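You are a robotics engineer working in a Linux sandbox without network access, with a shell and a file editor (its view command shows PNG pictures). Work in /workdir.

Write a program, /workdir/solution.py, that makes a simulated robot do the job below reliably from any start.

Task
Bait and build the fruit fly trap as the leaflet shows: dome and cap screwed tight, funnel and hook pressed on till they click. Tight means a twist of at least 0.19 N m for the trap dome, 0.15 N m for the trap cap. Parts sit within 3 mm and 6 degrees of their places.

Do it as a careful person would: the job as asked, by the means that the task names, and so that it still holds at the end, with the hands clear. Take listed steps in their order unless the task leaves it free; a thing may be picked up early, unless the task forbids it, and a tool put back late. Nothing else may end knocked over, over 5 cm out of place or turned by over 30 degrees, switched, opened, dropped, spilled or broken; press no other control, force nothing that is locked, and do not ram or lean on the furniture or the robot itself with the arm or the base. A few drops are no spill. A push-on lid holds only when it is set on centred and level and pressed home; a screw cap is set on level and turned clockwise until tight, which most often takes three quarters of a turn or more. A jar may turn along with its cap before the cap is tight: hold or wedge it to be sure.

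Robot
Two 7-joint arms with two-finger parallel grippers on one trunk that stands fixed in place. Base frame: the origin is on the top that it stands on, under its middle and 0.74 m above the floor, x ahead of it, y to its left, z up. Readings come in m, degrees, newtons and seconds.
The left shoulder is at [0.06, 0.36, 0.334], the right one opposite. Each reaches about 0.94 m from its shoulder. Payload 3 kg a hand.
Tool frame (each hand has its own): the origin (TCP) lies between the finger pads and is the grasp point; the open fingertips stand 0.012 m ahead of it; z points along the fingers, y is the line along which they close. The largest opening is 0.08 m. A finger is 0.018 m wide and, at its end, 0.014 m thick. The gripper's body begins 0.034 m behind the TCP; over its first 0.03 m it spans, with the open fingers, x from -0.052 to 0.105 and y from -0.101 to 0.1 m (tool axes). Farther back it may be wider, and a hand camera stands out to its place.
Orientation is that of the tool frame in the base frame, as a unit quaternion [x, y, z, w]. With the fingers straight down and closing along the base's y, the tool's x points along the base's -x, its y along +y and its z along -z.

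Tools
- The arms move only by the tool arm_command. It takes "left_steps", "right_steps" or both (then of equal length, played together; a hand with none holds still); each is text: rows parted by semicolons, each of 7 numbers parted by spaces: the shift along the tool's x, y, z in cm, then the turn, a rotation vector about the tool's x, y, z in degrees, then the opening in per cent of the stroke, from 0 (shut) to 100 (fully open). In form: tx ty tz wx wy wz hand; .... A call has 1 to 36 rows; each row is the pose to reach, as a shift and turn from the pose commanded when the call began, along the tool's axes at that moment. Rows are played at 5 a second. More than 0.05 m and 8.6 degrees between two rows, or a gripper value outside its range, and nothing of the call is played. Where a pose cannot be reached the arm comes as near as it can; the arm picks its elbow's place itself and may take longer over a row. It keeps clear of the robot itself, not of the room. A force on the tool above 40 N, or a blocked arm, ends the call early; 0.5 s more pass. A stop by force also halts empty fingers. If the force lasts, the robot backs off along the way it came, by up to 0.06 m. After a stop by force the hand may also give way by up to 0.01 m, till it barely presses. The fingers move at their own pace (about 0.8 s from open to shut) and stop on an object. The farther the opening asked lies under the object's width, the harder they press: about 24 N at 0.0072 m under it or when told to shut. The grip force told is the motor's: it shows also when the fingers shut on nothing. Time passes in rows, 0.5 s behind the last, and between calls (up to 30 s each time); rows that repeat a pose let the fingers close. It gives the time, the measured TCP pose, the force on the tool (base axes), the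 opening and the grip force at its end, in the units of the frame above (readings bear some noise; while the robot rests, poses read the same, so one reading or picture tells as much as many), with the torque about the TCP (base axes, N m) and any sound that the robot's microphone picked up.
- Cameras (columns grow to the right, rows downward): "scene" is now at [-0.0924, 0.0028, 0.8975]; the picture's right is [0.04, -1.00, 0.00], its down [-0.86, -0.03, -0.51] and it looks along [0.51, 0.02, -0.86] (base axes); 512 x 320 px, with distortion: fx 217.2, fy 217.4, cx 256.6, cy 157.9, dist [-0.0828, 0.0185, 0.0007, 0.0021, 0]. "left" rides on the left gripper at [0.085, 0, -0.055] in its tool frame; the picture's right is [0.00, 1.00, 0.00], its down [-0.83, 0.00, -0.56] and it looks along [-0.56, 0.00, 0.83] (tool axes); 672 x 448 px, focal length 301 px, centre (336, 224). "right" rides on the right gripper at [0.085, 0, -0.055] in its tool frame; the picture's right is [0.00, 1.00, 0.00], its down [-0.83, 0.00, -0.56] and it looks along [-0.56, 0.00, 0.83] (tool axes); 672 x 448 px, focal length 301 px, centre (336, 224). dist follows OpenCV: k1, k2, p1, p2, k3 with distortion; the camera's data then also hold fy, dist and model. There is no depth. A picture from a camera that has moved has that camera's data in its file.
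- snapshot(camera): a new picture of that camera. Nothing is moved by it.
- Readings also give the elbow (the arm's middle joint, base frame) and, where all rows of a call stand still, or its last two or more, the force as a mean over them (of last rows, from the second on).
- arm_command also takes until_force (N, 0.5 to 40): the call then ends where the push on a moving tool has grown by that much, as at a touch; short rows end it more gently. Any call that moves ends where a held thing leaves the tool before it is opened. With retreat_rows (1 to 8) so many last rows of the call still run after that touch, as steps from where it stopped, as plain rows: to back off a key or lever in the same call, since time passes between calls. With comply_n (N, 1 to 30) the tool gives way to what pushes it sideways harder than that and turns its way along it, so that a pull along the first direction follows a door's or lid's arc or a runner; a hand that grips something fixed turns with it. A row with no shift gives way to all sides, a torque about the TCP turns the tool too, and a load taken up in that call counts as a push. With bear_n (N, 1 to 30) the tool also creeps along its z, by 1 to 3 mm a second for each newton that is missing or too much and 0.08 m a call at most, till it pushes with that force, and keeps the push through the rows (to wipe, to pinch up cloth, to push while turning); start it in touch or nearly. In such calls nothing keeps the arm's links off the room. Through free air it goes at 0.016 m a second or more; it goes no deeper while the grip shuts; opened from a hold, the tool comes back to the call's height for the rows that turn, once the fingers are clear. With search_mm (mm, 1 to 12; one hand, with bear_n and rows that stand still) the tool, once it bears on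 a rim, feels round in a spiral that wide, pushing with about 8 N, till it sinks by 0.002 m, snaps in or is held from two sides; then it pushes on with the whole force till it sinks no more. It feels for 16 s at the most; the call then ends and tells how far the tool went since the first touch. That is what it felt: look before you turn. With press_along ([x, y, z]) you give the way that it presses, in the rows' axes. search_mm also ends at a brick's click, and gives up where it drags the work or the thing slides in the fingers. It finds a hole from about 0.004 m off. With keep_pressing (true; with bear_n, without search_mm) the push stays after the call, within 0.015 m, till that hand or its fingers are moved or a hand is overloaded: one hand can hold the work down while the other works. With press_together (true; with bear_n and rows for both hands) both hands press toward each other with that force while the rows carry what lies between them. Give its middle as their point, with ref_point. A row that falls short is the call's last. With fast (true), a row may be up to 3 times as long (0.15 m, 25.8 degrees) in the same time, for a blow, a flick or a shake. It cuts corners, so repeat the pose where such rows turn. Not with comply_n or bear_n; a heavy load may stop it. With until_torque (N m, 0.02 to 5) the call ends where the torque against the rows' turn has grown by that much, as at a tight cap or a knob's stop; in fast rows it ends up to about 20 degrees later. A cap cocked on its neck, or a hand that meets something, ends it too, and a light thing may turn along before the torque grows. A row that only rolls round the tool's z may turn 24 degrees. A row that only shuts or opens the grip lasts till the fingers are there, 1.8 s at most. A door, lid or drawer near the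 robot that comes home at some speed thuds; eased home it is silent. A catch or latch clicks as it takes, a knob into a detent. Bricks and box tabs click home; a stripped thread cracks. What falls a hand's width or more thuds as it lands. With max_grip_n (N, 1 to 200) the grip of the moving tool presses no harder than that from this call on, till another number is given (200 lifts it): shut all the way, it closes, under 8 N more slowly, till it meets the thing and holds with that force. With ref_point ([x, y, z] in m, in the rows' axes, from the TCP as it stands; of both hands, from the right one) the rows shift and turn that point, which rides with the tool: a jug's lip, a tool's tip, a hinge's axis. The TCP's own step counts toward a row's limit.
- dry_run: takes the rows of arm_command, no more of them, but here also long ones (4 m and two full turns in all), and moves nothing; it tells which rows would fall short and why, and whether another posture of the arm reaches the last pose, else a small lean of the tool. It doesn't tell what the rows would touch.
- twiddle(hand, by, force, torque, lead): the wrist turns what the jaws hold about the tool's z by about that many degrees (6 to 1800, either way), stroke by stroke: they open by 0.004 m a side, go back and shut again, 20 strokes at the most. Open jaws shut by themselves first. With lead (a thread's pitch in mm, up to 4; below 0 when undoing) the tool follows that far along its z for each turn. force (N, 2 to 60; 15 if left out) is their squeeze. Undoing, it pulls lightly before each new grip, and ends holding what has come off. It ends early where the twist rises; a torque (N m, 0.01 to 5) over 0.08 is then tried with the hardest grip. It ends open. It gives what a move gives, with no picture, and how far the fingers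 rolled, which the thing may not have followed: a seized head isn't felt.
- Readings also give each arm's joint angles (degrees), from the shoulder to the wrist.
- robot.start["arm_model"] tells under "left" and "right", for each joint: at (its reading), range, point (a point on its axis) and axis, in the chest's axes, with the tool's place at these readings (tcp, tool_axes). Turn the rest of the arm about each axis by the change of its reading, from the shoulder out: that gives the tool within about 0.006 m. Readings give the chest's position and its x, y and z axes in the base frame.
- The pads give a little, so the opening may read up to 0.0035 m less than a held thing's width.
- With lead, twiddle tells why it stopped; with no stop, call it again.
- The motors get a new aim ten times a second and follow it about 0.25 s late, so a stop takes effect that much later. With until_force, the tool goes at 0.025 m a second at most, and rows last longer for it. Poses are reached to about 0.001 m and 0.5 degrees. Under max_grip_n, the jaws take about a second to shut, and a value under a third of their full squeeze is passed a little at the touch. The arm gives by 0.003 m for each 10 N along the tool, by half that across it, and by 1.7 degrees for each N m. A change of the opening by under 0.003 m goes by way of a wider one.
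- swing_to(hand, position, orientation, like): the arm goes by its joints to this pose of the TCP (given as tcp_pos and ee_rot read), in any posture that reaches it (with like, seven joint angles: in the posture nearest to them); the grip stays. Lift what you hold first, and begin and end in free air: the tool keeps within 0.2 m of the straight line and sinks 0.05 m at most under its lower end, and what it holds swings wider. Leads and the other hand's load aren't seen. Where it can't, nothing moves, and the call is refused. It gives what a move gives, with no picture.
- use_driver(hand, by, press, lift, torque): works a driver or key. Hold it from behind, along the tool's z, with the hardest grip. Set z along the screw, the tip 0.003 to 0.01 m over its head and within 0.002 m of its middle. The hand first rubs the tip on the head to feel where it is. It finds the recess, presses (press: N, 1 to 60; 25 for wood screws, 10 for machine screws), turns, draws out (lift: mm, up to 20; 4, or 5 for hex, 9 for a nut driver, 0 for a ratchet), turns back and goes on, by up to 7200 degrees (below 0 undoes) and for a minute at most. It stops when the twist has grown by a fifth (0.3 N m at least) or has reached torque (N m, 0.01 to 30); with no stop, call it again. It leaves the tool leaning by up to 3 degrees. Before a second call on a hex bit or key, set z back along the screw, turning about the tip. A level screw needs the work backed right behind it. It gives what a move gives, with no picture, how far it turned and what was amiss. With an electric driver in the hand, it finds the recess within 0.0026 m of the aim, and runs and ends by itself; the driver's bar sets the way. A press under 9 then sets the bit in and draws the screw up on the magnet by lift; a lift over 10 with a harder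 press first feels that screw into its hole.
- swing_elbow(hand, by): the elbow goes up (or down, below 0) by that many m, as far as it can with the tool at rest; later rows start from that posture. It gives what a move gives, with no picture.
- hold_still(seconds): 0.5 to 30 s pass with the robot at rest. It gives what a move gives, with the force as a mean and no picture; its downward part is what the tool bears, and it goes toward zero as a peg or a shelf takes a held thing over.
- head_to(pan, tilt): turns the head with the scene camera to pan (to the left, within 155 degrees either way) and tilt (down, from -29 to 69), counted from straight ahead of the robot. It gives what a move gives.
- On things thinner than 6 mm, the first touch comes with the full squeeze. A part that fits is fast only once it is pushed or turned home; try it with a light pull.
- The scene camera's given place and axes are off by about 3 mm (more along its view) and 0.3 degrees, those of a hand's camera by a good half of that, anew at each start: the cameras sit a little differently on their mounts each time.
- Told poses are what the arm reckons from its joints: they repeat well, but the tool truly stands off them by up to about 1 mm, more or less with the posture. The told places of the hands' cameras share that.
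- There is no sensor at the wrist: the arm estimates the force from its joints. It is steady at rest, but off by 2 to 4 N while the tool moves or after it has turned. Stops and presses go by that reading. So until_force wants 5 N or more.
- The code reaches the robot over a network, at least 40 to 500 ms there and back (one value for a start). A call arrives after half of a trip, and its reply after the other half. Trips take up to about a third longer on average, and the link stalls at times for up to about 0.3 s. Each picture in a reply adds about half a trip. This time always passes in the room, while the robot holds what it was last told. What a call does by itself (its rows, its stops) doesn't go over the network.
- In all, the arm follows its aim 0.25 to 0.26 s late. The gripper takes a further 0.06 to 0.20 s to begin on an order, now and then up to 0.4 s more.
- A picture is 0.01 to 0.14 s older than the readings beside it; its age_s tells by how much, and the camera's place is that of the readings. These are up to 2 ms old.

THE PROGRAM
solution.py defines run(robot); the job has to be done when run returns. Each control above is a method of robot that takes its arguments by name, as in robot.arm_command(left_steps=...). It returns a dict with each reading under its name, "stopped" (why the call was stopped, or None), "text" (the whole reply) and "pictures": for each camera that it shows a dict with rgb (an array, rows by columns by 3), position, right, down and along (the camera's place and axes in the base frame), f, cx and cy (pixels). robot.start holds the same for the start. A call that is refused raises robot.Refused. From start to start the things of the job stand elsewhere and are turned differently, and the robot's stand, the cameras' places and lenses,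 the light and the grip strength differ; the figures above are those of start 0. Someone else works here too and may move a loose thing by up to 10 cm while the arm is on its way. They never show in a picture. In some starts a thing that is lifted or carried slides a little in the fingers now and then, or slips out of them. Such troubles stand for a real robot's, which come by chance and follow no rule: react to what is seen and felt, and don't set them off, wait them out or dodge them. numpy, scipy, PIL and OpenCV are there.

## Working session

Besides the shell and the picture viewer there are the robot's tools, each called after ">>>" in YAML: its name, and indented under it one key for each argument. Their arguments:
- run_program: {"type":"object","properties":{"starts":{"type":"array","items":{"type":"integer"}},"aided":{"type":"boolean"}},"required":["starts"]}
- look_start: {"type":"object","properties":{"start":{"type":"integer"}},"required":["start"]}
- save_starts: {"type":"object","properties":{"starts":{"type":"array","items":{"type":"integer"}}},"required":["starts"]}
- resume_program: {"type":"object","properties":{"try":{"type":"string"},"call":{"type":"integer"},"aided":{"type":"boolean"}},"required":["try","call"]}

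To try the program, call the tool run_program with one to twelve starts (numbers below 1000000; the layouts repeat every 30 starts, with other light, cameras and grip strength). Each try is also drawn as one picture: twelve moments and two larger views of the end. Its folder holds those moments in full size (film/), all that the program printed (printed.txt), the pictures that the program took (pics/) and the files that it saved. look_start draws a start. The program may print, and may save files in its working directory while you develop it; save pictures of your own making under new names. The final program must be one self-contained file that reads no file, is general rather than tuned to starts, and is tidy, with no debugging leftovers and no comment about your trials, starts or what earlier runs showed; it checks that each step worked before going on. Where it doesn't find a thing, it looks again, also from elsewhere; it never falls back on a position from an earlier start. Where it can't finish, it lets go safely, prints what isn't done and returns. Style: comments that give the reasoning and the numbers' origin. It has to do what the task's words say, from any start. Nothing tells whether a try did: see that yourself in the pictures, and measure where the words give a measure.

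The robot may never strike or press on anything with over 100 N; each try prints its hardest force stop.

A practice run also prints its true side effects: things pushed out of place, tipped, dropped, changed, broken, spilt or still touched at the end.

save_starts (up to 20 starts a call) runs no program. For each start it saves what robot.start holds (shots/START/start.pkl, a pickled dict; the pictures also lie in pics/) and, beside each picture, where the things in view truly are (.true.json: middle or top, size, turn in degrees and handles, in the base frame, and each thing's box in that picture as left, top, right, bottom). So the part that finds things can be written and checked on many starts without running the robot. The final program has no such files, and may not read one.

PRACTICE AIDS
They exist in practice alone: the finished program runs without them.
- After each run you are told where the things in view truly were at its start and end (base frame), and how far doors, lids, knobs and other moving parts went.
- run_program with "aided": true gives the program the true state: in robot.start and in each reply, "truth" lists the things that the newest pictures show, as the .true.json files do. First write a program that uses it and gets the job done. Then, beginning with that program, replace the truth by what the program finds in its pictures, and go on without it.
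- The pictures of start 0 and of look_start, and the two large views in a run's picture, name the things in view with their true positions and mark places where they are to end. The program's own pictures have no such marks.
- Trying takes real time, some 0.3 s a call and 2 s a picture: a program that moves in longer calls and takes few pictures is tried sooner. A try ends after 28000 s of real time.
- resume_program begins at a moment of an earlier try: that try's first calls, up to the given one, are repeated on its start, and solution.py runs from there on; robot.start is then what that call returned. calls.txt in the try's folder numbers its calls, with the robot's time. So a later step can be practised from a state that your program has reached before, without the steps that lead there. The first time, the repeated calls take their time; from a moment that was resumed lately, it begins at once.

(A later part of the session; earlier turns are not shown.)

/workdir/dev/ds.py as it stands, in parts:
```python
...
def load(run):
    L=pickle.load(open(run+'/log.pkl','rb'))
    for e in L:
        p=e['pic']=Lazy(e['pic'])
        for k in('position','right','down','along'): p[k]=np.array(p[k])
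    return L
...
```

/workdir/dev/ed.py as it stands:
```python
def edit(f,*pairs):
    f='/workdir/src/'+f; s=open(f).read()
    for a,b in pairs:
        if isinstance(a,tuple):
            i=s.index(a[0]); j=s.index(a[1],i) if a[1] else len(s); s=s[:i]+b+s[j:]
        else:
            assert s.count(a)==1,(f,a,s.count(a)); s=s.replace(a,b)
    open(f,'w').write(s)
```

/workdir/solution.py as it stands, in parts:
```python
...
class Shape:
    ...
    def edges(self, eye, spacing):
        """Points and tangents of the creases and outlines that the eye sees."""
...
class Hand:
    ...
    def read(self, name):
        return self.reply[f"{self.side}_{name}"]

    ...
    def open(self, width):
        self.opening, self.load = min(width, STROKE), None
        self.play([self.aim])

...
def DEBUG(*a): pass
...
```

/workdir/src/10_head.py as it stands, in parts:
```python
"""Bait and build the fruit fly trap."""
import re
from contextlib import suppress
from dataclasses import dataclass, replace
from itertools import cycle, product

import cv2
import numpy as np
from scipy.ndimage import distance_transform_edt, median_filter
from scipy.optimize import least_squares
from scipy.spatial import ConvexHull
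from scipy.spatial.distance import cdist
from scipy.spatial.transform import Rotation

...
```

```bash
cd /workdir; sed -n 351,700p src/60_job.py; cat dev/debug.py
```

```text
            raise Mishap("it is not where it was")
        bench.things[shape], tool = seen, grasp.tool + (seen.p - pose.p)
        before = bench.room(grasp.tool(hand_points(grasp.opening)), shape)
        self.follow(view, shape)
        if bench.room(tool(hand_points(grasp.opening)), shape) < min(before - 1.5 * MM, 4 * MM):
            raise Mishap("something stands in the hand's way")
        hand.move_exactly(tool + Z * clear)
        if hand.feel(-Z * clear, 9) and hand.pose.p[2] > tool.p[2] + 1.5 * MM:
            hand.barred.append(grasp.tool)
            raise Mishap("the fingers met something on their way down")
        view = hand.look()
        rating, pose = home_in([view], shape, seen, (X, Y), 4 * MM, LEVEL, others)
        DEBUG("at", shape, rating, pose, (pose.p - seen.p) / MM)
        if rating < 0.25 or length(pose.p - seen.p) > 3 * MM:
            raise Mishap("it is not between the fingers")
        hand.close(step.squeeze)
        DEBUG("gap", (hand.gap - grasp.width) / MM)
        if not -4.2 * MM < hand.gap - grasp.width < 2 * MM:     # the pads and their grooves give a little
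            hand.open(grasp.opening)
            raise Mishap("the fingers did not close on it")
        hand.load, hand.hold, hand.grasp_view = shape, view.tool.inverse() @ pose, view
        hand.hold += -Y * hand.hold(shape.middle)[1]    # the fingers have centred it

    def lift(self):
        """Slowly and straight up, out of a holder if the part is in one."""
        self.bench.things.pop(self.hand.load)
        self.hand.move(self.hand.aim + Z * 0.02, 0.007)

    def check_hold(self):
        """See how the part sits in the fingers now: as it was taken, slid, or also swivelled between the pads.

        A freer fit always rates a little higher, so it is believed only if it rates clearly higher.
        """
        hand, shape = self.hand, self.hand.load
        views = [hand.look()]
        tool = views[0].tool
        x, y, z = tool.R.T
        taken = tool @ hand.hold
        if shape is TABLET:     # its speckles blur its edges, but they show any slide: 0.9 without, 0.35 with
            DEBUG("held", shape, views[0].likeness(hand.grasp_view, shape, taken), taken, [0, 0, 0])
            if views[0].likeness(hand.grasp_view, shape, taken) < 0.6:
                raise Mishap("it has slid in the fingers")
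            return
        fits = [(0, home_in(views, shape, taken, (X, Y), MM, LEVEL))]
        slides = [slide(x), slide(y), slide(z)]
        for angles, motions in (((0,), slides), (range(-32, 33, 4), slides + [swivel(y, tool(Z * PAD))])):
            poses = [taken.turned(turn(y, degrees), tool(Z * PAD)) for degrees in angles]
            rough = ranked(views, shape, poses, (x, z), 11 * MM, 1.2 * MM)[0][1]
            match = home_in(views, shape, rough, (x, y, z), MM, motions)
            swivelled = angle(match[1].axis, taken.axis)
            fits.append((0.04 + min(0.02 * swivelled, 0.04 + 0.005 * swivelled), match))
        rating, pose = max(fits, key=lambda fit: fit[1][0] - fit[0])[1]
        DEBUG("held", shape, rating, pose, (pose.p - taken.p) / MM, [round(float(f[1][0]), 2) for f in fits])
        if rating < 0.2:
            raise Mishap("it is not seen in the fingers as it was taken")
        hand.hold = tool.inverse() @ pose

    def foot(self):
        """The height of the held part's foot over the board."""
        return self.hand.pose(self.hand.hold.p)[2] - BOARD

    def tool_for(self, step, seat):
        """The tool's pose that brings the held part upright to its seat."""
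        hand = self.hand
        if step.shape is HOOK:
            return seat @ hand.hold.inverse()
        if step.shape is TABLET:    # half of its play in the well keeps the fingers 1 mm off the funnel
            R, seat = attitude(heading(seat.R[:, 0]), step.pitch), seat @ Pose(-0.8 * MM * X)
        else:       # as it is held, if the wrist can then still turn a quarter clockwise
            easy = hand.easy_yaw(seat.p)
            R = attitude(easy + np.clip(wrap(heading(hand.aim.R[:, 1]) - 90 - easy), -40 if step.thread else -130, 130))
            R = turn_onto(R @ hand.hold.axis, Z) @ R
        return Pose(seat.p - R @ hand.hold.p, R)

    def insert(self, step, seat):
        """Lower the held part past the rim of its seat.

        If it lands on the rim, it is lifted and tried round about; dragging it there could tip the trap,
        which only stands in its fixture.
        """
        hand = self.hand
        above = Z * (max(step.mouth, 54 * MM) + 14 * MM - step.seat)    # the funnel's top is at 54 mm
        self.bench.travel(hand, self.tool_for(step, seat) + above)
        self.check_hold()
        self.trap_views, heard = None, len(self.sounds)
        hand.move_exactly(self.tool_for(step, seat) + above)
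        entry = Z * (step.mouth + 3 * MM - step.seat)
        if hand.feel(entry - above, 9) and self.foot() > step.mouth + 4 * MM:
            raise Mishap("it meets something over its place")

        def is_in():
            return "snap" in self.sounds[heard:] or self.foot() < step.inside

        for offset in [np.zeros(3), *ring(1.1 * MM, 0, 6), *ring(2.2 * MM, 0, 10)]:
            hand.move_exactly(self.tool_for(step, seat) + entry + offset, 0.008)
            touched = hand.feel(Z * (step.release - self.foot()))
            if not touched and not is_in():     # rubbing has held the arm back
                hand.feel(Z * (step.release - self.foot()))
            DEBUG("down", touched, self.foot() / MM)
            if not is_in() and not offset.any() and step.shape is not TABLET:   # the bowl's wall hides that
                self.check_hold()
            if is_in():
                return
            hand.move(hand.aim + Z * (step.mouth + 2 * MM - self.foot()), 0.008)
        raise Mishap("it does not go in")

    def let_go(self, opening):
        """Open, and draw back half way between straight up and along the fingers, clear of both sides."""
        hand = self.hand
        if hand.load:
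            self.bench.things[hand.load] = hand.pose @ hand.hold
        hand.open(opening)
        hand.move(hand.aim + 0.05 * unit(Z - hand.aim.axis), 0.008)
        hand.move(hand.aim + Z * 0.02)
        hand.open(STROKE)

    def put_down(self, step):
        """Put the held part on a free spot of the board, as upright as the grasp allows."""
        shape, hand, bench = step.shape, self.hand, self.bench
        with suppress(Mishap):      # then the guarded way down has to find the board
            self.check_hold()
        low = setting_down(shape, hand.hold)
        lean = (low @ hand.hold).tilt
        around = np.vstack([ring(shape.radius, BOARD + z, 12) for z in (0.005, 0.03)] + [Z * 0.015])

        def awkward(spot):
            """There is most room 0.2 m to either side of the trap, a little away from the arms' feet."""
            x, y, _ = bench.frame.local(spot)
            return np.hypot(x - 0.04, abs(y) - 0.2) + 0.2 * length(spot - hand.aim.p) + hand.strain(spot)

        spots = sorted((spot for spot in bench.spots(0.03, -0.06) if bench.room(spot + around) > 25 * MM), key=awkward)
        options = []
        for spot, yaw in product(spots[:40], range(0, 360, 20)):
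            tool = Pose(spot, turn(Z, yaw)) @ low
            room = min(self.fits(tool + back * unit(Z - tool.axis), hand.gap + 0.03) for back in (0, 0.05))
            if room > 8 * MM:
                if lean > 20:   # it may well lie down again, and then wants room for a slanting grasp
                    way = heading((tool @ hand.hold).axis)
                    slants = attitude(way + 180, -32), attitude(way, 48)
                    room = min(room, max(-0.02, *(self.fits(Pose(spot + 0.025 * Z, R), STROKE) for R in slants)))
                effort = abs(hand.twist(tool)) * 0.05 * MM + 0.1 * (awkward(spot) + hand.strain(tool(-0.2 * Z)))
                options.append((min(room, 25 * MM) - effort, tool))
        tools = [tool for _, tool in sorted(options, key=rating_of, reverse=True)]
        tool = next((tool for tool in tools[:10] + tools[10::5] if hand.reaches(tool)), None)
        if tool is None:
            raise Mishap("there is no free place to put it down")
        DEBUG("put", tool, heading(tool.R[:, 1]) - 90, lean)
        bench.travel(hand, tool + Z * 0.03)
        hand.feel(-Z * 0.0305, 6)
        self.let_go(hand.gap + 0.03)


def setting_down(shape, hold):
    """The tool's pose that puts a held part on the board at the origin, as upright as the hand's bulk allows."""
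    upright = np.degrees(np.arctan2(hold.axis[0], -hold.axis[2]))
    points = hand_points(2 * shape.radius)
    if shape is HOOK or abs(hold.axis[1]) > 0.7:    # it cannot stand, or is held by its ends
        upright = 0
    for pitch in np.linspace(np.clip(upright, -60, 70), 0, 20):
        tool = shape.resting(attitude(0, pitch) @ hold.R, np.zeros(3)) @ hold.inverse()
        if tool(points)[:, 2].min() > BOARD + 1.5 * MM:
            break
    return tool + Z * max(BOARD + MM - tool(points)[:, 2].min(), 0)


class Builder(Handler):
    """Works through the leaflet."""

    def __init__(self, robot):
        super().__init__(robot)
        self.troubles = Mishap, robot.Refused
        self.tight = set()      # the parts that have been screwed tight

    def clicked(self):
        return self.sounds[-1:] == ["snap"]

    def press(self, step):
        """Push till the click is heard; about 5 N do it. The arm gives by 0.3 mm for each newton."""
        for force in (12, 20, 30):
            self.hand.feel(Z * (step.seat - force * 0.4 * MM - self.foot()), force)
            DEBUG("press", self.foot() / MM, self.clicked())
            if self.clicked():
                return
        raise Mishap("no click was heard")

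    def screw(self, step, seat):
        """Turn clockwise, stroke by stroke, till the part twice holds more torque than the task asks for.

        The torque reading has an unknown offset that changes whenever the arm moves. Opening the fingers
        does not move it, so the drop in the reading then is the torque that the part was holding.
        """
        hand = self.hand
        rise = np.clip(self.foot() + MM, step.seat, step.release) - step.seat
        start = Pose(seat.p + Z * (rise + step.grip + PAD), attitude(heading(hand.aim.R[:, 1]) - 90))
        full = 360 * rise / step.thread
        push = {"bear_n": 4} if rise > 2.4 * MM else {}     # starts the thread; a lower part is on it already
        self.bench.things[step.shape] = seat
        turned, proofs = 0, 0
        # What slipping pads hold swings between 0.1 and 0.5 N m every 30 degrees, so the strokes differ.
        for extra in cycle((0, 10, 20)):
            stroke = 95 if turned < full else extra + (15 if proofs else 50)
            sink = step.thread * (min(turned + stroke, full) - min(turned, full)) / 360
            shares = np.linspace(0, 1, min(stroke // 4, 12) + 1)[1:]
            hand.play([hand.aim.turned(turn(Z, -stroke * s), seat.p) + -Z * sink * s for s in shares], **push)
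            turned, push = turned + stroke, {}
            held = hand.torque()
            hand.open(step.width + 4 * MM)
            held -= hand.torque()
            DEBUG("screw", turned, held)
            # A pad that has slipped round the part can cling to it, and would tip the trap. Turning back frees it.
            hand.move(hand.aim.turned(turn(Z, 23), seat.p))
            hand.open(step.width + 14 * MM)
            proofs += turned > full and held > step.torque + 0.07      # the margin is that difference's noise
            if proofs == 2:
                self.tight.add(step.shape)
                return
            if turned > full + 400:     # finding the thread's start may take a turn
                raise Mishap("it does not get tight")
            hand.move(start + -Z * step.thread * min(turned, full) / 360)
            hand.close(step.squeeze)
            hand.load, hand.hold = step.shape, hand.pose.inverse() @ seat

    def attempt(self, step):
        """Go on with a step from where its part is. False if that only moved it to a better place."""
        shape, bench = step.shape, self.bench
        pose = bench.things[shape]
        self.employ(pose.p)
        hand, seat = self.hand, self.find_seat(step)
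        placed = length(flat(pose(shape.middle) - seat.p)) < 4.5 * MM and pose.tilt < 7
        placed = placed and pose.p[2] - BOARD < max(step.release + 2 * MM, step.seat + 5 * MM * step.clicks)
        if not placed:
            if shape in self.tight or step.clicks and self.clicked():   # lifting it would lift the trap
                raise Mishap("it is fast on the trap, but not seen in its place")
            grasp = self.choose(shape, self.direct_grasps(step, pose, seat))
            detour = None if grasp else self.choose(shape, self.detour_grasps(step, pose))
            if not grasp and not detour:
                raise Mishap("the hand has no room to take it")
            self.take(step, grasp or detour)
            self.lift()
            if detour:
                self.put_down(step)
                return False
            self.insert(step, seat)
        elif step.clicks or step.thread:
            # Flat on the hook's bow, to either side of the tablet, or ready for a clockwise stroke.
            yaw = heading((pose if shape is HOOK else seat).R[:, 0]) if step.clicks else hand.easy_yaw(seat.p) + 40
            yaw += 180 * (abs(wrap(yaw - hand.easy_yaw(seat.p))) > 90)
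            tool = Pose(flat(seat.p) + Z * (pose.p[2] + step.grip + PAD), attitude(yaw))
            self.take(step, Grasp(tool, step.width, 0, step.width + step.spare))
            self.trap_views = None
        if step.clicks:
            self.press(step)
        if step.thread:
            self.screw(step, seat)
        if step.clicks or step.thread or not placed:
            self.let_go(step.width + step.spare)
        pose = self.seated(step, seat)
        # Heights measure up to 1.2 mm high, 2.2 mm on the small parts. A thread that was tightened anew is trusted.
        if pose is None or pose.p[2] - seat.p[2] > (1.3 * MM if step.thread and not placed else 2.7 * MM):
            raise Mishap("it is not seen down in its place")
        if step.clicks and not self.clicked():
            raise Mishap("it was heard to come off again")
        return True

    def recover(self, step, at_once=False):
        """Get the working hand empty and clear, and note where its part was last.

        A held part is taken to a free spot; if it has to go at once, it is set down right where it is.
        """
        hand, bench = self.hand, self.bench
        self.trap_views = None
        if hand is None:
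            return
        if hand.load and hand.still_holds():
            bench.things.pop(hand.load, None)
            if length(flat(hand.pose(hand.hold.p) - bench.frame.p)) < 5 * MM and self.foot() < step.inside:
                self.let_go(step.width + step.spare)    # it may be fast there, and would lift the trap
            elif at_once:
                with suppress(Mishap):
                    hand.feel(-Z * self.foot(), 6)
                self.let_go(STROKE)
            else:
                hand.move(hand.aim + Z * 0.02, 0.007)
                self.put_down(step)
        else:
            if hand.load:
                bench.things[hand.load], hand.load = hand.pose @ hand.hold, None
            with suppress(Mishap):      # as far as the arm gets
                hand.move(hand.aim + Z * np.clip(0.3 - hand.aim.p[2], 0, 0.07), 0.01)
            hand.open(STROKE)

    def fit(self, step, unsure=False):
        """One step of the leaflet. After a mishap it goes on from wherever the part then is."""
        name = step.shape.name
        if step.clicks:
            self.sounds.clear()
        # One picture may show the hook's bow edge-on, so its turn is always measured from several sides.
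        unsure = unsure or step.shape is HOOK or step.shape not in self.bench.things
        mishaps = 0     # since the hand was last clear
        for again in range(12):
            try:
                if mishaps:
                    self.recover(step, at_once=mishaps > 2)
                mishaps = 0
                if self.hand and (again or self.hand.wound_up):
                    self.hand.withdraw()
                if unsure:
                    self.bench.things[step.shape] = self.find(step)
                    self.bench.things.pop(UNSEEN[step.shape], None)
                if self.attempt(step):
                    print(f"The {name} is in place.")
                    self.built.append(step.shape)
                    DEBUG("joints", self.hand.side, self.hand.read("joint angles"))
                    return
            except self.troubles as trouble:
                print(f"The {name}: {trouble}.")
                mishaps += 1
            unsure = True
        raise Lost(f"the {name} did not get into its place")

    def build(self):
        try:
            self.survey()
            for step in STEPS:
                self.fit(step)
                if step.shape is TABLET and not self.clicked():     # a finger has knocked the funnel loose
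                    self.built = [BOWL]
                    for earlier in STEPS[:2]:
                        self.fit(earlier, unsure=True)
            print("The trap is baited and built.")
        except (Lost, *self.troubles) as trouble:
            left = [step for step in STEPS if step.shape not in self.built]
            print(f"Stopping, as {trouble}. Not done: {', '.join(step.shape.name for step in left)}.")
            for at_once in (False, True):
                with suppress(*self.troubles):
                    self.recover(left[0], at_once)
                    break
        if self.hand:
            with suppress(*self.troubles):
                self.park(self.hand)


def run(robot):
    Builder(robot).build()


# ---- development only
import sys as _sys, traceback as _tb
np.set_printoptions(precision=1, suppress=True, linewidth=200)
_NAMES = dict(bowl='trap bowl', funnel='entry funnel', tablet='yeast tablet', dome='trap dome', basket='lure basket', stick='lure stick', cap='trap cap', hook='hanging hook')
_S = dict(t=0, truth={}, n=0, views=[], log=None)
class _Spy:
    def __init__(s, r): s._r = r; s.start = r.start; s.Refused = r.Refused
    def __getattr__(s, k):
        def call(**kw):
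            r = getattr(s._r, k)(**kw); _S['n'] += 1; _S['t'] = r.get('t', _S['t'])
            for t in r.get('truth', []): _S['truth'][t['name']] = dict(t, n=_S['n'])
            ex = [l[:160] for l in r['text'].split('head pan')[-1].split('\n')[1:] if 'as was asked' not in l and 'stops so far' not in l and l != 'heard: snap']
            if ex and k != 'snapshot': DEBUG('  !', ex)
            return r
        return call
def DEBUG(*a):
    out = []; sh = None
    for v in a:
        if isinstance(v, Shape): sh = v; out.append(v.name)
        elif isinstance(v, Pose):
            out.append(str(v.p / MM) + ('' if v.tilt < 1 else ' tilt %.0f' % v.tilt)); t = sh and _S['truth'].get(_NAMES.get(sh.name))
            if t: out.append('ERR' + str((v(sh.middle) - t['centre']) / MM) + (' ttilt %s' % t['tilt'] if t['tilt'] else ''))
        elif isinstance(v, (float, np.floating)): out.append('%.2f' % v)
        else: out.append(str(v))
    print(_S['n'], 'v%d' % (len(_S['views']) - 1), '%.0fs' % _S['t'], *out, file=_S['log'], flush=True)
_look = Hand.look
def _logged_look(self):
    v = _look(self)
    _S['views'].append(dict(hand=self.side, png=cv2.imencode('.png', v.rgb.astype(np.uint8))[1], tool=(v.tool.p, v.tool.R), mount=(self.mount.p, self.mount.R), gap=self.gap, truth=dict(_S['truth']), n=_S['n']))
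    return v
Hand.look = _logged_look
_run = run
def run(robot):
    import pickle, builtins
    _S['log'] = open('debug.txt', 'w')
    def both(*a, **k):
        if 'file' in k: builtins.print(*a, **k)
        else: DEBUG('PRINT', *a)
    globals()['print'] = both
    try: _run(_Spy(robot))
    except Exception: _tb.print_exc(file=_S['log']); builtins.print('CRASH', _tb.format_exc()[-200:])
    finally: pickle.dump(_S['views'], open('views.pkl', 'wb')); _S['log'].close()
```

```bash
cd /workdir; cp -r src /tmp/src_before_final; cat > /tmp/e.py <<'EOF'
from ed import edit
edit('60_job.py',
("""        turned, proofs = 0, 0
        # What slipping pads hold swings between 0.1 and 0.5 N m every 30 degrees, so the strokes differ.
        for extra in cycle((0, 10, 20)):
            stroke = 95 if turned < full else extra + (15 if proofs else 50)
""",
"""        turned, proofs = 0, 0
        # What slipping pads hold swings between 0.1 and 0.5 N m every 30 degrees, so the strokes differ.
        seeking, proving = cycle((50, 60, 70)), cycle((25, 35, 45))
        while True:
            stroke = 95 if turned < full else next(proving if proofs else seeking)
"""),
("""        except (Lost, *self.troubles) as trouble:
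""",
"""        except Exception as trouble:    # whatever it is, no hand may be left holding or pressing anything
"""))
edit('10_head.py',
('"""Bait and build the fruit fly trap."""',
'''"""Bait and build the fruit fly trap.

The leaflet's order is: funnel pressed into the bowl, yeast tablet into the well, dome screwed on,
basket into the dome's neck, lure stick into the basket, cap screwed on, hook pressed into the cap.

The cameras give no depth, but every part is a turned shape of known section. Its pose is found by
drawing that shape's edges into the hand cameras' pictures and moving it till they lie on real edges.
Each part is measured before it is taken, in the fingers over its seat, and in the trap after it has
been let go. A press counts when its click is heard, a thread when it holds the torque asked for.
After a mishap the part is looked for anew, and the step goes on from wherever it then is.

Lengths are in m and angles in degrees, in the robot's base frame, unless something else is said.
"""'''))
EOF
cd dev; PYTHONPATH=.:$PYTHONPATH python /tmp/e.py; cd ..
cat > dev/final.sh <<'EOF'
cd /workdir; cat src/*.py | grep -v '^\s*DEBUG(' > solution.py; python -m py_compile solution.py; grep -c DEBUG solution.py; wc -l solution.py; awk 'length>120{print FILENAME": "FNR}' solution.py
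EOF
sh dev/final.sh; python -m pyflakes solution.py 2>&1 | head; python - <<'EOF'
import ast,re,collections
src=open('/workdir/solution.py').read(); t=ast.parse(src)
names=[]
for n in ast.walk(t):
    if isinstance(n,(ast.FunctionDef,ast.ClassDef)): names.append(n.name)
    if isinstance(n,ast.Attribute) and isinstance(n.ctx,ast.Store): names.append(n.attr)
    if isinstance(n,ast.Name) and isinstance(n.ctx,ast.Store): names.append(n.id)
    if isinstance(n,ast.alias): names.append(n.asname or n.name)
    if isinstance(n,ast.arg): names.append(n.arg)
loads=collections.Counter()
for n in ast.walk(t):
    if isinstance(n,ast.Attribute) and isinstance(n.ctx,ast.Load): loads[n.attr]+=1
    if isinstance(n,ast.Name) and isinstance(n.ctx,ast.Load): loads[n.id]+=1
print('unused',sorted({n for n in names if not loads[n]}))
for f in ast.walk(t):
    if isinstance(f,ast.FunctionDef):
        st={n.id for n in ast.walk(f) if isinstance(n,ast.Name) and isinstance(n.ctx,ast.Store)}|{a.arg for a in f.args.args}
        ld={n.id for n in ast.walk(f) if isinstance(n,ast.Name) and isinstance(n.ctx,ast.Load)}
        if st-ld-{'_','self'}: print(f.name,st-ld-{'_','self'})
EOF
ls shots | head -40 | tr '\n' ' '; ls; ls shots/0 shots/0/pics 2>/dev/null
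```

```text
0
1559 solution.py
python3.13: No module named pyflakes
unused ['_', '__add__', '__call__', '__matmul__', 'run']
0 1 10 11 12 13 14 15 16 17 18 19 2 3 4 5 6 7 8 9 __pycache__
dev
pics
runs
shots
solution.py
src
start0
shots/0:
pics
start.pkl

shots/0/pics:
000_left.json
000_left.png
000_left.true.json
000_right.json
000_right.png
000_right.true.json
000_scene.json
000_scene.png
000_scene.true.json
```

```bash
cd /workdir; python - <<'EOF'
import json,cv2,numpy as np,glob
tiles=[]
for s in range(20):
    j=json.load(open(f'shots/{s}/pics/000_scene.true.json'))
    L=j if isinstance(j,list) else j.get('things',j)
    for t in L:
        if 'leaflet' in t['name']:
            if s==0: print(t)
            k=[k for k in t if 'box' in k][0]
            l,tp,r,b=[int(v) for v in t[k]]
            im=cv2.imread(f'shots/{s}/pics/000_scene.png')[max(tp,0):b,max(l,0):r]
            tiles.append(cv2.resize(im,(320,200),interpolation=cv2.INTER_CUBIC))
while len(tiles)%4: tiles.append(np.zeros_like(tiles[0]))
cv2.imwrite('/tmp/a.png',np.vstack([np.hstack(tiles[i:i+4]) for i in range(0,len(tiles),4)]))
EOF
ls runs | head -5; ls /tmp/*leaf* dev 2>/dev/null | head -40
```

```text
{'name': 'fly trap leaflet', 'centre': [0.645, 0.033, 0.133], 'size': [0.42, 0.193, 0.265], 'yaw': -90.0, 'tilt': 0, 'foot_top_z': [0.0, 0.265], 'box': [210, 77, 306, 142]}
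002_start0
003_start9
004_start0
005_start0
006_start0
dev:
a1.py
base.py
c1.py
callat.py
dbg.sh
debug.py
downs.py
drop.py
ds.py
e1.py
e10.py
e2.py
e3.py
e4.py
e5.py
e6.py
e7.py
e8.py
e9.py
ed.py
ev.py
fin.py
final.sh
h1.py
last.sh
lib.py
mk.sh
mont.py
move.py
opt.py
prof.py
rat.py
rec.sh
rim.py
see.py
t1.py
t2.py
tune.py
v1.py
```

View /tmp/a.png

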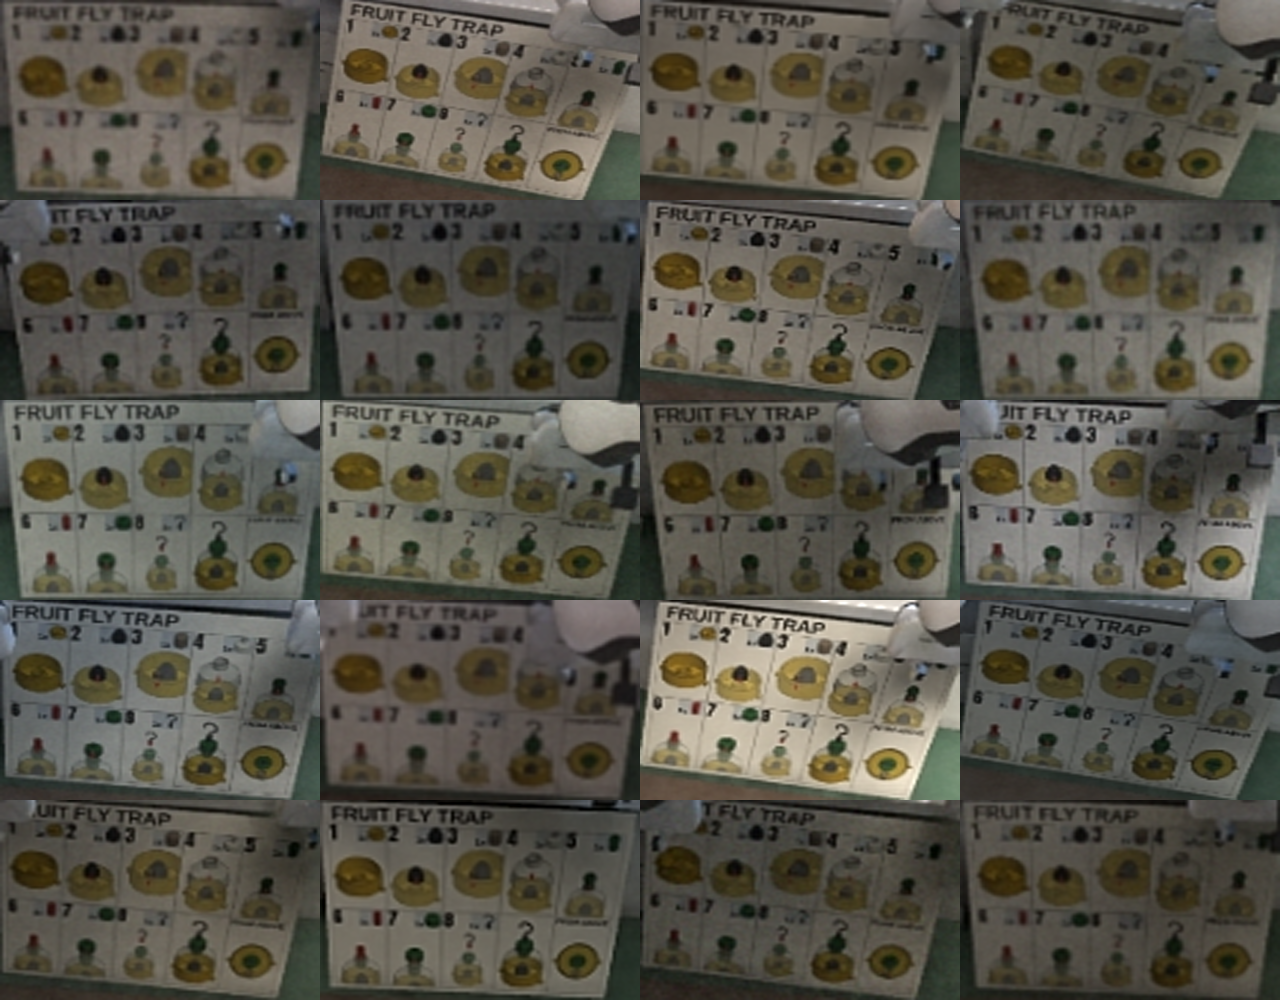

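>>> run_program:
  starts: [96,97,98,99,100,101,102,103,104,105,106,107]

```text
start 96: the program ran to its end; ended at 603 s after 372 calls; force stops 0; side effects: none; picture: runs/042_start96/film.png
truly, at the start (base frame, m): yeast tablet middle [0.405, 0.2, 0.017], turned -90.0 degrees; lure basket middle [0.305, -0.11, 0.033], turned -90.0 degrees; lure stick middle [0.405, -0.11, 0.031], turned -90.0 degrees; entry funnel middle [0.305, 0.2, 0.026], turned -90.0 degrees; trap dome middle [0.385, 0.33, 0.052], turned -90.0 degrees; trap cap middle [0.325, -0.21, 0.027], turned -90.0 degrees; hanging hook middle [0.425, -0.23, 0.051], turned -90.0 degrees; fly trap leaflet middle [0.646, 0.028, 0.133], turned -90.0 degrees; trap bowl middle [0.345, 0.04, 0.033], turned -90.0 degrees; fly trap board middle [0.345, 0.04, 0.01], turned -90.0 degrees
truly, at the end (base frame, m): yeast tablet middle [0.309, 0.041, 0.021], turned -73.0 degrees; entry funnel middle [0.345, 0.041, 0.044], turned -90.0 degrees; trap dome middle [0.345, 0.041, 0.094], turned 0.0 degrees; trap cap middle [0.345, 0.041, 0.147], turned 177.0 degrees; hanging hook middle [0.345, 0.041, 0.197], turned -90.0 degrees; folded orange t-shirt middle [0.343, 0.658, 0.029], turned -89.0 degrees; folded orange t-shirt middle [0.337, 0.663, 0.01], turned -91.0 degrees; orange t-shirt middle [0.643, 0.674, 0.05], its own corners (two of the hem, then the upper outer ends) [[0.74, 0.632, 0.006], [0.709, 0.65, 0.005], [0.74, 0.714, 0.034], [0.739, 0.7, 0.008]], the middle of its top edge [0.587, 0.695, 0.085], 12% lying open; laundry tub middle [0.639, 0.68, 0.04], turned -90.0 degrees
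The funnel is in place.
The tablet is in place.
The dome is in place.
The basket is in place.
The stick is in place.
The cap is in place.
The hook is in place.
The trap is baited and built.

start 97: the program ran to its end; ended at 989 s after 512 calls; force stops 0; side effects: none; picture: runs/042_start97/film.png
truly, at the start (base frame, m): lure basket middle [0.305, -0.11, 0.033], turned -90.0 degrees; lure stick middle [0.405, -0.11, 0.031], turned -90.0 degrees; entry funnel middle [0.305, 0.2, 0.026], turned -90.0 degrees; trap dome middle [0.385, 0.33, 0.052], turned -90.0 degrees; trap cap middle [0.325, -0.21, 0.027], turned -90.0 degrees; hanging hook middle [0.425, -0.23, 0.051], turned -90.0 degrees; fly trap leaflet middle [0.639, 0.029, 0.133], turned -89.0 degrees; trap bowl middle [0.345, 0.04, 0.033], turned -90.0 degrees; fly trap board middle [0.345, 0.04, 0.01], turned -90.0 degrees; orange t-shirt middle [0.644, 0.674, 0.05], its own corners (two of the hem, then the upper outer ends) [[0.741, 0.631, 0.006], [0.709, 0.649, 0.005], [0.74, 0.714, 0.034], [0.739, 0.7, 0.008]], the middle of its top edge [0.587, 0.694, 0.085], 12% lying open
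truly, at the end (base frame, m): yeast tablet middle [0.308, 0.041, 0.021], turned -76.0 degrees; lure basket middle [0.305, -0.11, 0.033], turned -90.0 degrees; lure stick middle [0.405, -0.11, 0.031], turned -90.0 degrees; entry funnel middle [0.345, 0.041, 0.044], turned -90.0 degrees; trap dome middle [0.385, 0.33, 0.052], turned -90.0 degrees; trap cap middle [0.325, -0.21, 0.027], turned -90.0 degrees; hanging hook middle [0.425, -0.23, 0.051], turned -90.0 degrees; folded orange t-shirt middle [0.344, 0.658, 0.029], turned -89.0 degrees; folded orange t-shirt middle [0.338, 0.663, 0.01], turned -91.0 degrees; orange t-shirt middle [0.644, 0.674, 0.05], its own corners (two of the hem, then the upper outer ends) [[0.741, 0.631, 0.006], [0.709, 0.649, 0.005], [0.74, 0.714, 0.034], [0.739, 0.7, 0.008]], the middle of its top edge [0.587, 0.694, 0.085], 12% lying open; laundry tub middle [0.639, 0.68, 0.04], turned -90.0 degrees
The funnel is in place.
The tablet: it is not seen down in its place.
The tablet: it is not seen down in its place.
Stopping, as the tablet is nowhere to be seen. Not done: tablet, dome, basket, stick, cap, hook.

start 98: the program ran to its end; ended at 602 s after 367 calls; force stops 0; side effects: none; picture: runs/042_start98/film.png
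truly, at the start (base frame, m): lure basket middle [0.305, -0.11, 0.033], turned -90.0 degrees; lure stick middle [0.405, -0.11, 0.031], turned -90.0 degrees; entry funnel middle [0.305, 0.2, 0.026], turned -90.0 degrees; trap dome middle [0.385, 0.33, 0.052], turned -90.0 degrees; trap cap middle [0.325, -0.21, 0.027], turned -90.0 degrees; hanging hook middle [0.425, -0.23, 0.051], turned -90.0 degrees; fly trap leaflet middle [0.639, -0.022, 0.133], turned -90.0 degrees; trap bowl middle [0.345, 0.04, 0.033], turned -90.0 degrees; fly trap board middle [0.345, 0.04, 0.01], turned -90.0 degrees
truly, at the end (base frame, m): yeast tablet middle [0.31, 0.04, 0.021], turned -76.0 degrees; entry funnel middle [0.345, 0.041, 0.044], turned -90.0 degrees; trap dome middle [0.345, 0.041, 0.094], turned 0.0 degrees; trap cap middle [0.345, 0.041, 0.147], turned -175.0 degrees; hanging hook middle [0.345, 0.041, 0.197], turned -91.0 degrees; folded orange t-shirt middle [0.343, 0.658, 0.029], turned -89.0 degrees; folded orange t-shirt middle [0.337, 0.663, 0.01], turned -91.0 degrees; orange t-shirt middle [0.643, 0.674, 0.05], its own corners (two of the hem, then the upper outer ends) [[0.74, 0.632, 0.006], [0.709, 0.65, 0.005], [0.74, 0.714, 0.034], [0.739, 0.7, 0.008]], the middle of its top edge [0.587, 0.695, 0.085], 12% lying open; laundry tub middle [0.639, 0.68, 0.04], turned -90.0 degrees
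The funnel is in place.
The tablet is in place.
The dome is in place.
The basket is in place.
The stick is in place.
The cap is in place.
The hook is in place.
The trap is baited and built.

start 99: the program ran to its end; ended at 775 s after 370 calls; force stops 0; side effects: none; picture: runs/042_start99/film.png
truly, at the start (base frame, m): lure basket middle [0.305, -0.11, 0.033], turned -90.0 degrees; lure stick middle [0.405, -0.11, 0.031], turned -90.0 degrees; entry funnel middle [0.305, 0.2, 0.026], turned -90.0 degrees; trap dome middle [0.385, 0.33, 0.052], turned -90.0 degrees; trap cap middle [0.325, -0.21, 0.027], turned -90.0 degrees; hanging hook middle [0.425, -0.23, 0.051], turned -90.0 degrees; fly trap leaflet middle [0.648, 0.042, 0.133], turned -90.0 degrees
truly, at the end (base frame, m): yeast tablet middle [0.308, 0.04, 0.021], turned -71.0 degrees; entry funnel middle [0.345, 0.04, 0.044], turned -91.0 degrees; trap dome middle [0.345, 0.04, 0.094], turned 0.0 degrees; trap cap middle [0.345, 0.04, 0.147], turned 179.0 degrees; hanging hook middle [0.345, 0.04, 0.197], turned -89.0 degrees; folded orange t-shirt middle [0.343, 0.658, 0.029], turned -89.0 degrees; folded orange t-shirt middle [0.337, 0.663, 0.01], turned -91.0 degrees; orange t-shirt middle [0.643, 0.674, 0.05], its own corners (two of the hem, then the upper outer ends) [[0.74, 0.632, 0.006], [0.709, 0.65, 0.005], [0.74, 0.714, 0.034], [0.739, 0.7, 0.008]], the middle of its top edge [0.587, 0.695, 0.085], 12% lying open; laundry tub middle [0.639, 0.68, 0.04], turned -90.0 degrees
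The funnel is in place.
The tablet is in place.
The dome is in place.
The basket is in place.
The stick is in place.
The cap is in place.
The hook is in place.
The trap is baited and built.

start 100: the program ran to its end; ended at 659 s after 379 calls; force stops 0; side effects: none; picture: runs/042_start100/film.png
truly, at the start (base frame, m): yeast tablet middle [0.405, 0.2, 0.017], turned -90.0 degrees; lure basket middle [0.305, -0.11, 0.033], turned -90.0 degrees; lure stick middle [0.405, -0.11, 0.031], turned -90.0 degrees; entry funnel middle [0.305, 0.2, 0.026], turned -90.0 degrees; trap dome middle [0.385, 0.33, 0.052], turned -90.0 degrees; trap cap middle [0.325, -0.21, 0.027], turned -90.0 degrees; hanging hook middle [0.425, -0.23, 0.051], turned -90.0 degrees; fly trap leaflet middle [0.648, 0.002, 0.133], turned -90.0 degrees; trap bowl middle [0.345, 0.04, 0.033], turned -90.0 degrees; fly trap board middle [0.345, 0.04, 0.01], turned -90.0 degrees; orange t-shirt middle [0.643, 0.674, 0.05], its own corners (two of the hem, then the upper outer ends) [[0.74, 0.632, 0.006], [0.709, 0.65, 0.005], [0.74, 0.714, 0.034], [0.739, 0.7, 0.008]], the middle of its top edge [0.587, 0.695, 0.085], 12% lying open
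truly, at the end (base frame, m): yeast tablet middle [0.309, 0.041, 0.021], turned -74.0 degrees; entry funnel middle [0.345, 0.041, 0.044], turned -90.0 degrees; trap dome middle [0.345, 0.041, 0.094], turned -1.0 degrees; trap cap middle [0.345, 0.041, 0.147], turned 180.0 degrees; hanging hook middle [0.345, 0.041, 0.197], turned -90.0 degrees; folded orange t-shirt middle [0.343, 0.658, 0.029], turned -89.0 degrees; folded orange t-shirt middle [0.337, 0.663, 0.01], turned -91.0 degrees; orange t-shirt middle [0.643, 0.674, 0.05], its own corners (two of the hem, then the upper outer ends) [[0.74, 0.632, 0.006], [0.709, 0.65, 0.005], [0.74, 0.714, 0.034], [0.739, 0.7, 0.008]], the middle of its top edge [0.587, 0.695, 0.085], 12% lying open; laundry tub middle [0.639, 0.68, 0.04], turned -90.0 degrees
The funnel is in place.
The tablet is in place.
The dome is in place.
The basket is in place.
The stick is in place.
The cap is in place.
The hook is in place.
The trap is baited and built.

start 101: the program ran to its end; ended at 649 s after 374 calls; force stops 0; side effects: none; picture: runs/042_start101/film.png
truly, at the start (base frame, m): lure basket middle [0.305, -0.11, 0.033], turned -90.0 degrees; lure stick middle [0.405, -0.11, 0.031], turned -90.0 degrees; entry funnel middle [0.305, 0.2, 0.026], turned -90.0 degrees; trap dome middle [0.385, 0.33, 0.052], turned -90.0 degrees; trap cap middle [0.325, -0.21, 0.027], turned -90.0 degrees; hanging hook middle [0.425, -0.23, 0.051], turned -90.0 degrees; fly trap leaflet middle [0.643, 0.043, 0.133], turned -91.0 degrees; trap bowl middle [0.345, 0.04, 0.033], turned -90.0 degrees; fly trap board middle [0.345, 0.04, 0.01], turned -90.0 degrees
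truly, at the end (base frame, m): yeast tablet middle [0.308, 0.04, 0.021], turned -75.0 degrees; entry funnel middle [0.345, 0.041, 0.044], turned -91.0 degrees; trap dome middle [0.345, 0.041, 0.094], turned 0.0 degrees; trap cap middle [0.345, 0.041, 0.147], turned 174.0 degrees; hanging hook middle [0.345, 0.041, 0.197], turned -91.0 degrees; folded orange t-shirt middle [0.344, 0.658, 0.029], turned -89.0 degrees; folded orange t-shirt middle [0.338, 0.663, 0.01], turned -91.0 degrees; orange t-shirt middle [0.644, 0.674, 0.05], its own corners (two of the hem, then the upper outer ends) [[0.741, 0.631, 0.006], [0.709, 0.649, 0.005], [0.74, 0.714, 0.034], [0.739, 0.7, 0.008]], the middle of its top edge [0.587, 0.694, 0.085], 12% lying open; laundry tub middle [0.639, 0.68, 0.04], turned -90.0 degrees
The funnel is in place.
The tablet is in place.
The dome is in place.
The basket is in place.
The stick is in place.
The cap is in place.
The hook is in place.
The trap is baited and built.

start 102: the program ran to its end; ended at 816 s after 433 calls; force stops 0; side effects: none; picture: runs/042_start102/film.png
truly, at the start (base frame, m): lure basket middle [0.305, -0.11, 0.033], turned -90.0 degrees; lure stick middle [0.405, -0.11, 0.031], turned -90.0 degrees; entry funnel middle [0.305, 0.2, 0.026], turned -90.0 degrees; trap dome middle [0.385, 0.33, 0.052], turned -90.0 degrees; trap cap middle [0.325, -0.21, 0.027], turned -90.0 degrees; hanging hook middle [0.425, -0.23, 0.051], turned -90.0 degrees; fly trap leaflet middle [0.639, 0.032, 0.133], turned -91.0 degrees; orange t-shirt middle [0.643, 0.674, 0.05], its own corners (two of the hem, then the upper outer ends) [[0.74, 0.632, 0.006], [0.709, 0.65, 0.005], [0.74, 0.714, 0.034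], [0.739, 0.7, 0.008]], the middle of its top edge [0.587, 0.695, 0.085], 12% lying open; laundry tub middle [0.639, 0.68, 0.04], turned -90.0 degrees
truly, at the end (base frame, m): yeast tablet middle [0.31, 0.041, 0.021], turned -141.0 degrees; entry funnel middle [0.345, 0.041, 0.044], turned -91.0 degrees; trap dome middle [0.345, 0.041, 0.094], turned -1.0 degrees; trap cap middle [0.345, 0.041, 0.147], turned 174.0 degrees; hanging hook middle [0.345, 0.041, 0.197], turned -91.0 degrees; folded orange t-shirt middle [0.343, 0.658, 0.029], turned -89.0 degrees; folded orange t-shirt middle [0.337, 0.663, 0.01], turned -91.0 degrees; orange t-shirt middle [0.643, 0.674, 0.05], its own corners (two of the hem, then the upper outer ends) [[0.74, 0.632, 0.006], [0.709, 0.65, 0.005], [0.74, 0.714, 0.034], [0.739, 0.7, 0.008]], the middle of its top edge [0.587, 0.695, 0.085], 12% lying open; laundry tub middle [0.639, 0.68, 0.04], turned -90.0 degrees
The funnel is in place.
The tablet: it is not where it was.
The tablet is in place.
The dome is in place.
The basket is in place.
The stick is in place.
The cap is in place.
The hook is in place.
The trap is baited and built.

start 103: the program ran to its end; ended at 708 s after 423 calls; force stops 0; side effects: none; picture: runs/042_start103/film.png
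truly, at the start (base frame, m): yeast tablet middle [0.405, 0.2, 0.017], turned -90.0 degrees; lure basket middle [0.305, -0.11, 0.033], turned -90.0 degrees; lure stick middle [0.405, -0.11, 0.031], turned -90.0 degrees; entry funnel middle [0.305, 0.2, 0.026], turned -90.0 degrees; trap dome middle [0.385, 0.33, 0.052], turned -90.0 degrees; trap cap middle [0.325, -0.21, 0.027], turned -90.0 degrees; hanging hook middle [0.425, -0.23, 0.051], turned -90.0 degrees; fly trap leaflet middle [0.639, 0.039, 0.133], turned -90.0 degrees; trap bowl middle [0.345, 0.04, 0.033], turned -90.0 degrees; fly trap board middle [0.345, 0.04, 0.01], turned -90.0 degrees
truly, at the end (base frame, m): yeast tablet middle [0.309, 0.04, 0.021], turned -78.0 degrees; entry funnel middle [0.345, 0.041, 0.044], turned -76.0 degrees; trap dome middle [0.345, 0.041, 0.094], turned -1.0 degrees; trap cap middle [0.345, 0.041, 0.147], turned 180.0 degrees; hanging hook middle [0.345, 0.041, 0.197], turned -91.0 degrees; folded orange t-shirt middle [0.343, 0.658, 0.029], turned -89.0 degrees; folded orange t-shirt middle [0.337, 0.663, 0.01], turned -91.0 degrees; orange t-shirt middle [0.643, 0.674, 0.05], its own corners (two of the hem, then the upper outer ends) [[0.74, 0.632, 0.006], [0.709, 0.65, 0.005], [0.74, 0.714, 0.034], [0.739, 0.7, 0.008]], the middle of its top edge [0.587, 0.695, 0.085], 12% lying open; laundry tub middle [0.639, 0.68, 0.04], turned -90.0 degrees
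The funnel: it is not between the fingers.
The funnel is in place.
The tablet is in place.
The dome is in place.
The basket is in place.
The stick is in place.
The cap is in place.
The hook is in place.
The trap is baited and built.

start 104: the program ran to its end; ended at 809 s after 407 calls; force stops 0; side effects: none; picture: runs/042_start104/film.png
truly, at the start (base frame, m): lure basket middle [0.305, -0.11, 0.033], turned -90.0 degrees; lure stick middle [0.405, -0.11, 0.031], turned -90.0 degrees; entry funnel middle [0.305, 0.2, 0.026], turned -90.0 degrees; trap dome middle [0.385, 0.33, 0.052], turned -90.0 degrees; trap cap middle [0.325, -0.21, 0.027], turned -90.0 degrees; hanging hook middle [0.425, -0.23, 0.051], turned -90.0 degrees; fly trap leaflet middle [0.642, -0.051, 0.133], turned -90.0 degrees
truly, at the end (base frame, m): yeast tablet middle [0.309, 0.042, 0.021], turned -72.0 degrees; entry funnel middle [0.345, 0.041, 0.044], turned -86.0 degrees; trap dome middle [0.345, 0.041, 0.094], turned 0.0 degrees; trap cap middle [0.345, 0.041, 0.147], turned 175.0 degrees; hanging hook middle [0.345, 0.041, 0.197], turned -90.0 degrees; folded orange t-shirt middle [0.343, 0.658, 0.029], turned -89.0 degrees; folded orange t-shirt middle [0.337, 0.663, 0.01], turned -91.0 degrees; orange t-shirt middle [0.643, 0.674, 0.05], its own corners (two of the hem, then the upper outer ends) [[0.74, 0.632, 0.006], [0.709, 0.65, 0.005], [0.74, 0.714, 0.034], [0.739, 0.7, 0.008]], the middle of its top edge [0.587, 0.695, 0.085], 12% lying open; laundry tub middle [0.639, 0.68, 0.04], turned -90.0 degrees
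The funnel: it is not where it was.
The funnel is in place.
The tablet is in place.
The dome is in place.
The basket is in place.
The stick is in place.
The cap is in place.
The hook is in place.
The trap is baited and built.

start 105: the program ran to its end; ended at 782 s after 417 calls; force stops 0; side effects: none; picture: runs/042_start105/film.png
truly, at the start (base frame, m): yeast tablet middle [0.405, 0.2, 0.017], turned -90.0 degrees; lure basket middle [0.305, -0.11, 0.033], turned -90.0 degrees; lure stick middle [0.405, -0.11, 0.031], turned -90.0 degrees; entry funnel middle [0.305, 0.2, 0.026], turned -90.0 degrees; trap dome middle [0.385, 0.33, 0.052], turned -90.0 degrees; trap cap middle [0.325, -0.21, 0.027], turned -90.0 degrees; hanging hook middle [0.425, -0.23, 0.051], turned -90.0 degrees; fly trap leaflet middle [0.645, 0.044, 0.133], turned -90.0 degrees; trap bowl middle [0.345, 0.04, 0.033], turned -90.0 degrees; fly trap board middle [0.345, 0.04, 0.01], turned -90.0 degrees; orange t-shirt middle [0.643, 0.674, 0.05], its own corners (two of the hem, then the upper outer ends) [[0.74, 0.632, 0.006], [0.709, 0.65, 0.005], [0.74, 0.714, 0.034], [0.739, 0.7, 0.008]], the middle of its top edge [0.587, 0.695, 0.085], 12% lying open; laundry tub middle [0.639, 0.68, 0.04], turned -90.0 degrees
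truly, at the end (base frame, m): yeast tablet middle [0.31, 0.041, 0.021], turned -76.0 degrees; lure basket middle [0.345, 0.041, 0.125], turned -91.0 degrees; lure stick middle [0.344, 0.04, 0.127], turned -89.0 degrees; entry funnel middle [0.345, 0.041, 0.044], turned -91.0 degrees; trap dome middle [0.345, 0.041, 0.094], turned -1.0 degrees; trap cap middle [0.345, 0.041, 0.147], turned 174.0 degrees; hanging hook middle [0.345, 0.041, 0.197], turned -90.0 degrees; folded orange t-shirt middle [0.343, 0.658, 0.029], turned -89.0 degrees; folded orange t-shirt middle [0.337, 0.663, 0.01], turned -91.0 degrees; orange t-shirt middle [0.643, 0.674, 0.05], its own corners (two of the hem, then the upper outer ends) [[0.74, 0.632, 0.006], [0.709, 0.65, 0.005], [0.74, 0.714, 0.034], [0.739, 0.7, 0.008]], the middle of its top edge [0.587, 0.695, 0.085], 12% lying open; laundry tub middle [0.639, 0.68, 0.04], turned -90.0 degrees
The funnel is in place.
The tablet is in place.
The dome is in place.
The basket is in place.
The stick is in place.
The cap: it is not between the fingers.
The cap is in place.
The hook is in place.
The trap is baited and built.

start 106: the program ran to its end; ended at 851 s after 411 calls; force stops 0; side effects: none; picture: runs/042_start106/film.png
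truly, at the start (base frame, m): yeast tablet middle [0.405, 0.2, 0.017], turned -90.0 degrees; lure basket middle [0.305, -0.11, 0.033], turned -90.0 degrees; lure stick middle [0.405, -0.11, 0.031], turned -90.0 degrees; entry funnel middle [0.305, 0.2, 0.026], turned -90.0 degrees; trap dome middle [0.385, 0.33, 0.052], turned -90.0 degrees; trap cap middle [0.325, -0.21, 0.027], turned -90.0 degrees; hanging hook middle [0.425, -0.23, 0.051], turned -90.0 degrees; fly trap leaflet middle [0.644, 0.045, 0.133], turned -92.0 degrees; trap bowl middle [0.345, 0.04, 0.033], turned -90.0 degrees; fly trap board middle [0.345, 0.04, 0.01], turned -90.0 degrees
truly, at the end (base frame, m): yeast tablet middle [0.31, 0.041, 0.021], turned -73.0 degrees; entry funnel middle [0.345, 0.04, 0.044], turned -91.0 degrees; trap dome middle [0.345, 0.04, 0.094], turned -1.0 degrees; trap cap middle [0.345, 0.04, 0.147], turned 177.0 degrees; hanging hook middle [0.345, 0.04, 0.197], turned -92.0 degrees; folded orange t-shirt middle [0.343, 0.658, 0.029], turned -89.0 degrees; folded orange t-shirt middle [0.337, 0.663, 0.01], turned -91.0 degrees; orange t-shirt middle [0.643, 0.674, 0.05], its own corners (two of the hem, then the upper outer ends) [[0.74, 0.632, 0.006], [0.709, 0.65, 0.005], [0.74, 0.714, 0.034], [0.739, 0.7, 0.008]], the middle of its top edge [0.587, 0.695, 0.085], 12% lying open; laundry tub middle [0.639, 0.68, 0.04], turned -90.0 degrees
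The funnel is in place.
The tablet is in place.
The dome is in place.
The basket is in place.
The stick is in place.
The cap is in place.
The hook is in place.
The trap is baited and built.

start 107: the program ran to its end; ended at 613 s after 365 calls; force stops 0; side effects: none; picture: runs/042_start107/film.png
truly, at the start (base frame, m): yeast tablet middle [0.405, 0.2, 0.017], turned -90.0 degrees; lure basket middle [0.305, -0.11, 0.033], turned -90.0 degrees; lure stick middle [0.405, -0.11, 0.031], turned -90.0 degrees; entry funnel middle [0.305, 0.2, 0.026], turned -90.0 degrees; trap dome middle [0.385, 0.33, 0.052], turned -90.0 degrees; trap cap middle [0.325, -0.21, 0.027], turned -90.0 degrees; hanging hook middle [0.425, -0.23, 0.051], turned -90.0 degrees; fly trap leaflet middle [0.641, 0.006, 0.133], turned -89.0 degrees; trap bowl middle [0.345, 0.04, 0.033], turned -90.0 degrees; fly trap board middle [0.345, 0.04, 0.01], turned -90.0 degrees; orange t-shirt middle [0.644, 0.674, 0.05], its own corners (two of the hem, then the upper outer ends) [[0.741, 0.631, 0.006], [0.709, 0.649, 0.005], [0.74, 0.714, 0.034], [0.739, 0.7, 0.008]], the middle of its top edge [0.587, 0.694, 0.085], 12% lying open
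truly, at the end (base frame, m): yeast tablet middle [0.308, 0.04, 0.021], turned -76.0 degrees; entry funnel middle [0.345, 0.041, 0.044], turned -90.0 degrees; trap dome middle [0.345, 0.041, 0.094], turned 0.0 degrees; trap cap middle [0.345, 0.041, 0.147], turned 180.0 degrees; hanging hook middle [0.345, 0.041, 0.197], turned -91.0 degrees; folded orange t-shirt middle [0.344, 0.658, 0.029], turned -89.0 degrees; folded orange t-shirt middle [0.338, 0.663, 0.01], turned -91.0 degrees; orange t-shirt middle [0.644, 0.674, 0.05], its own corners (two of the hem, then the upper outer ends) [[0.741, 0.631, 0.006], [0.709, 0.649, 0.005], [0.74, 0.714, 0.034], [0.739, 0.7, 0.008]], the middle of its top edge [0.587, 0.694, 0.085], 12% lying open; laundry tub middle [0.639, 0.68, 0.04], turned -90.0 degrees
The funnel is in place.
The tablet is in place.
The dome is in place.
The basket is in place.
The stick is in place.
The cap is in place.
The hook is in place.
The trap is baited and built.
```

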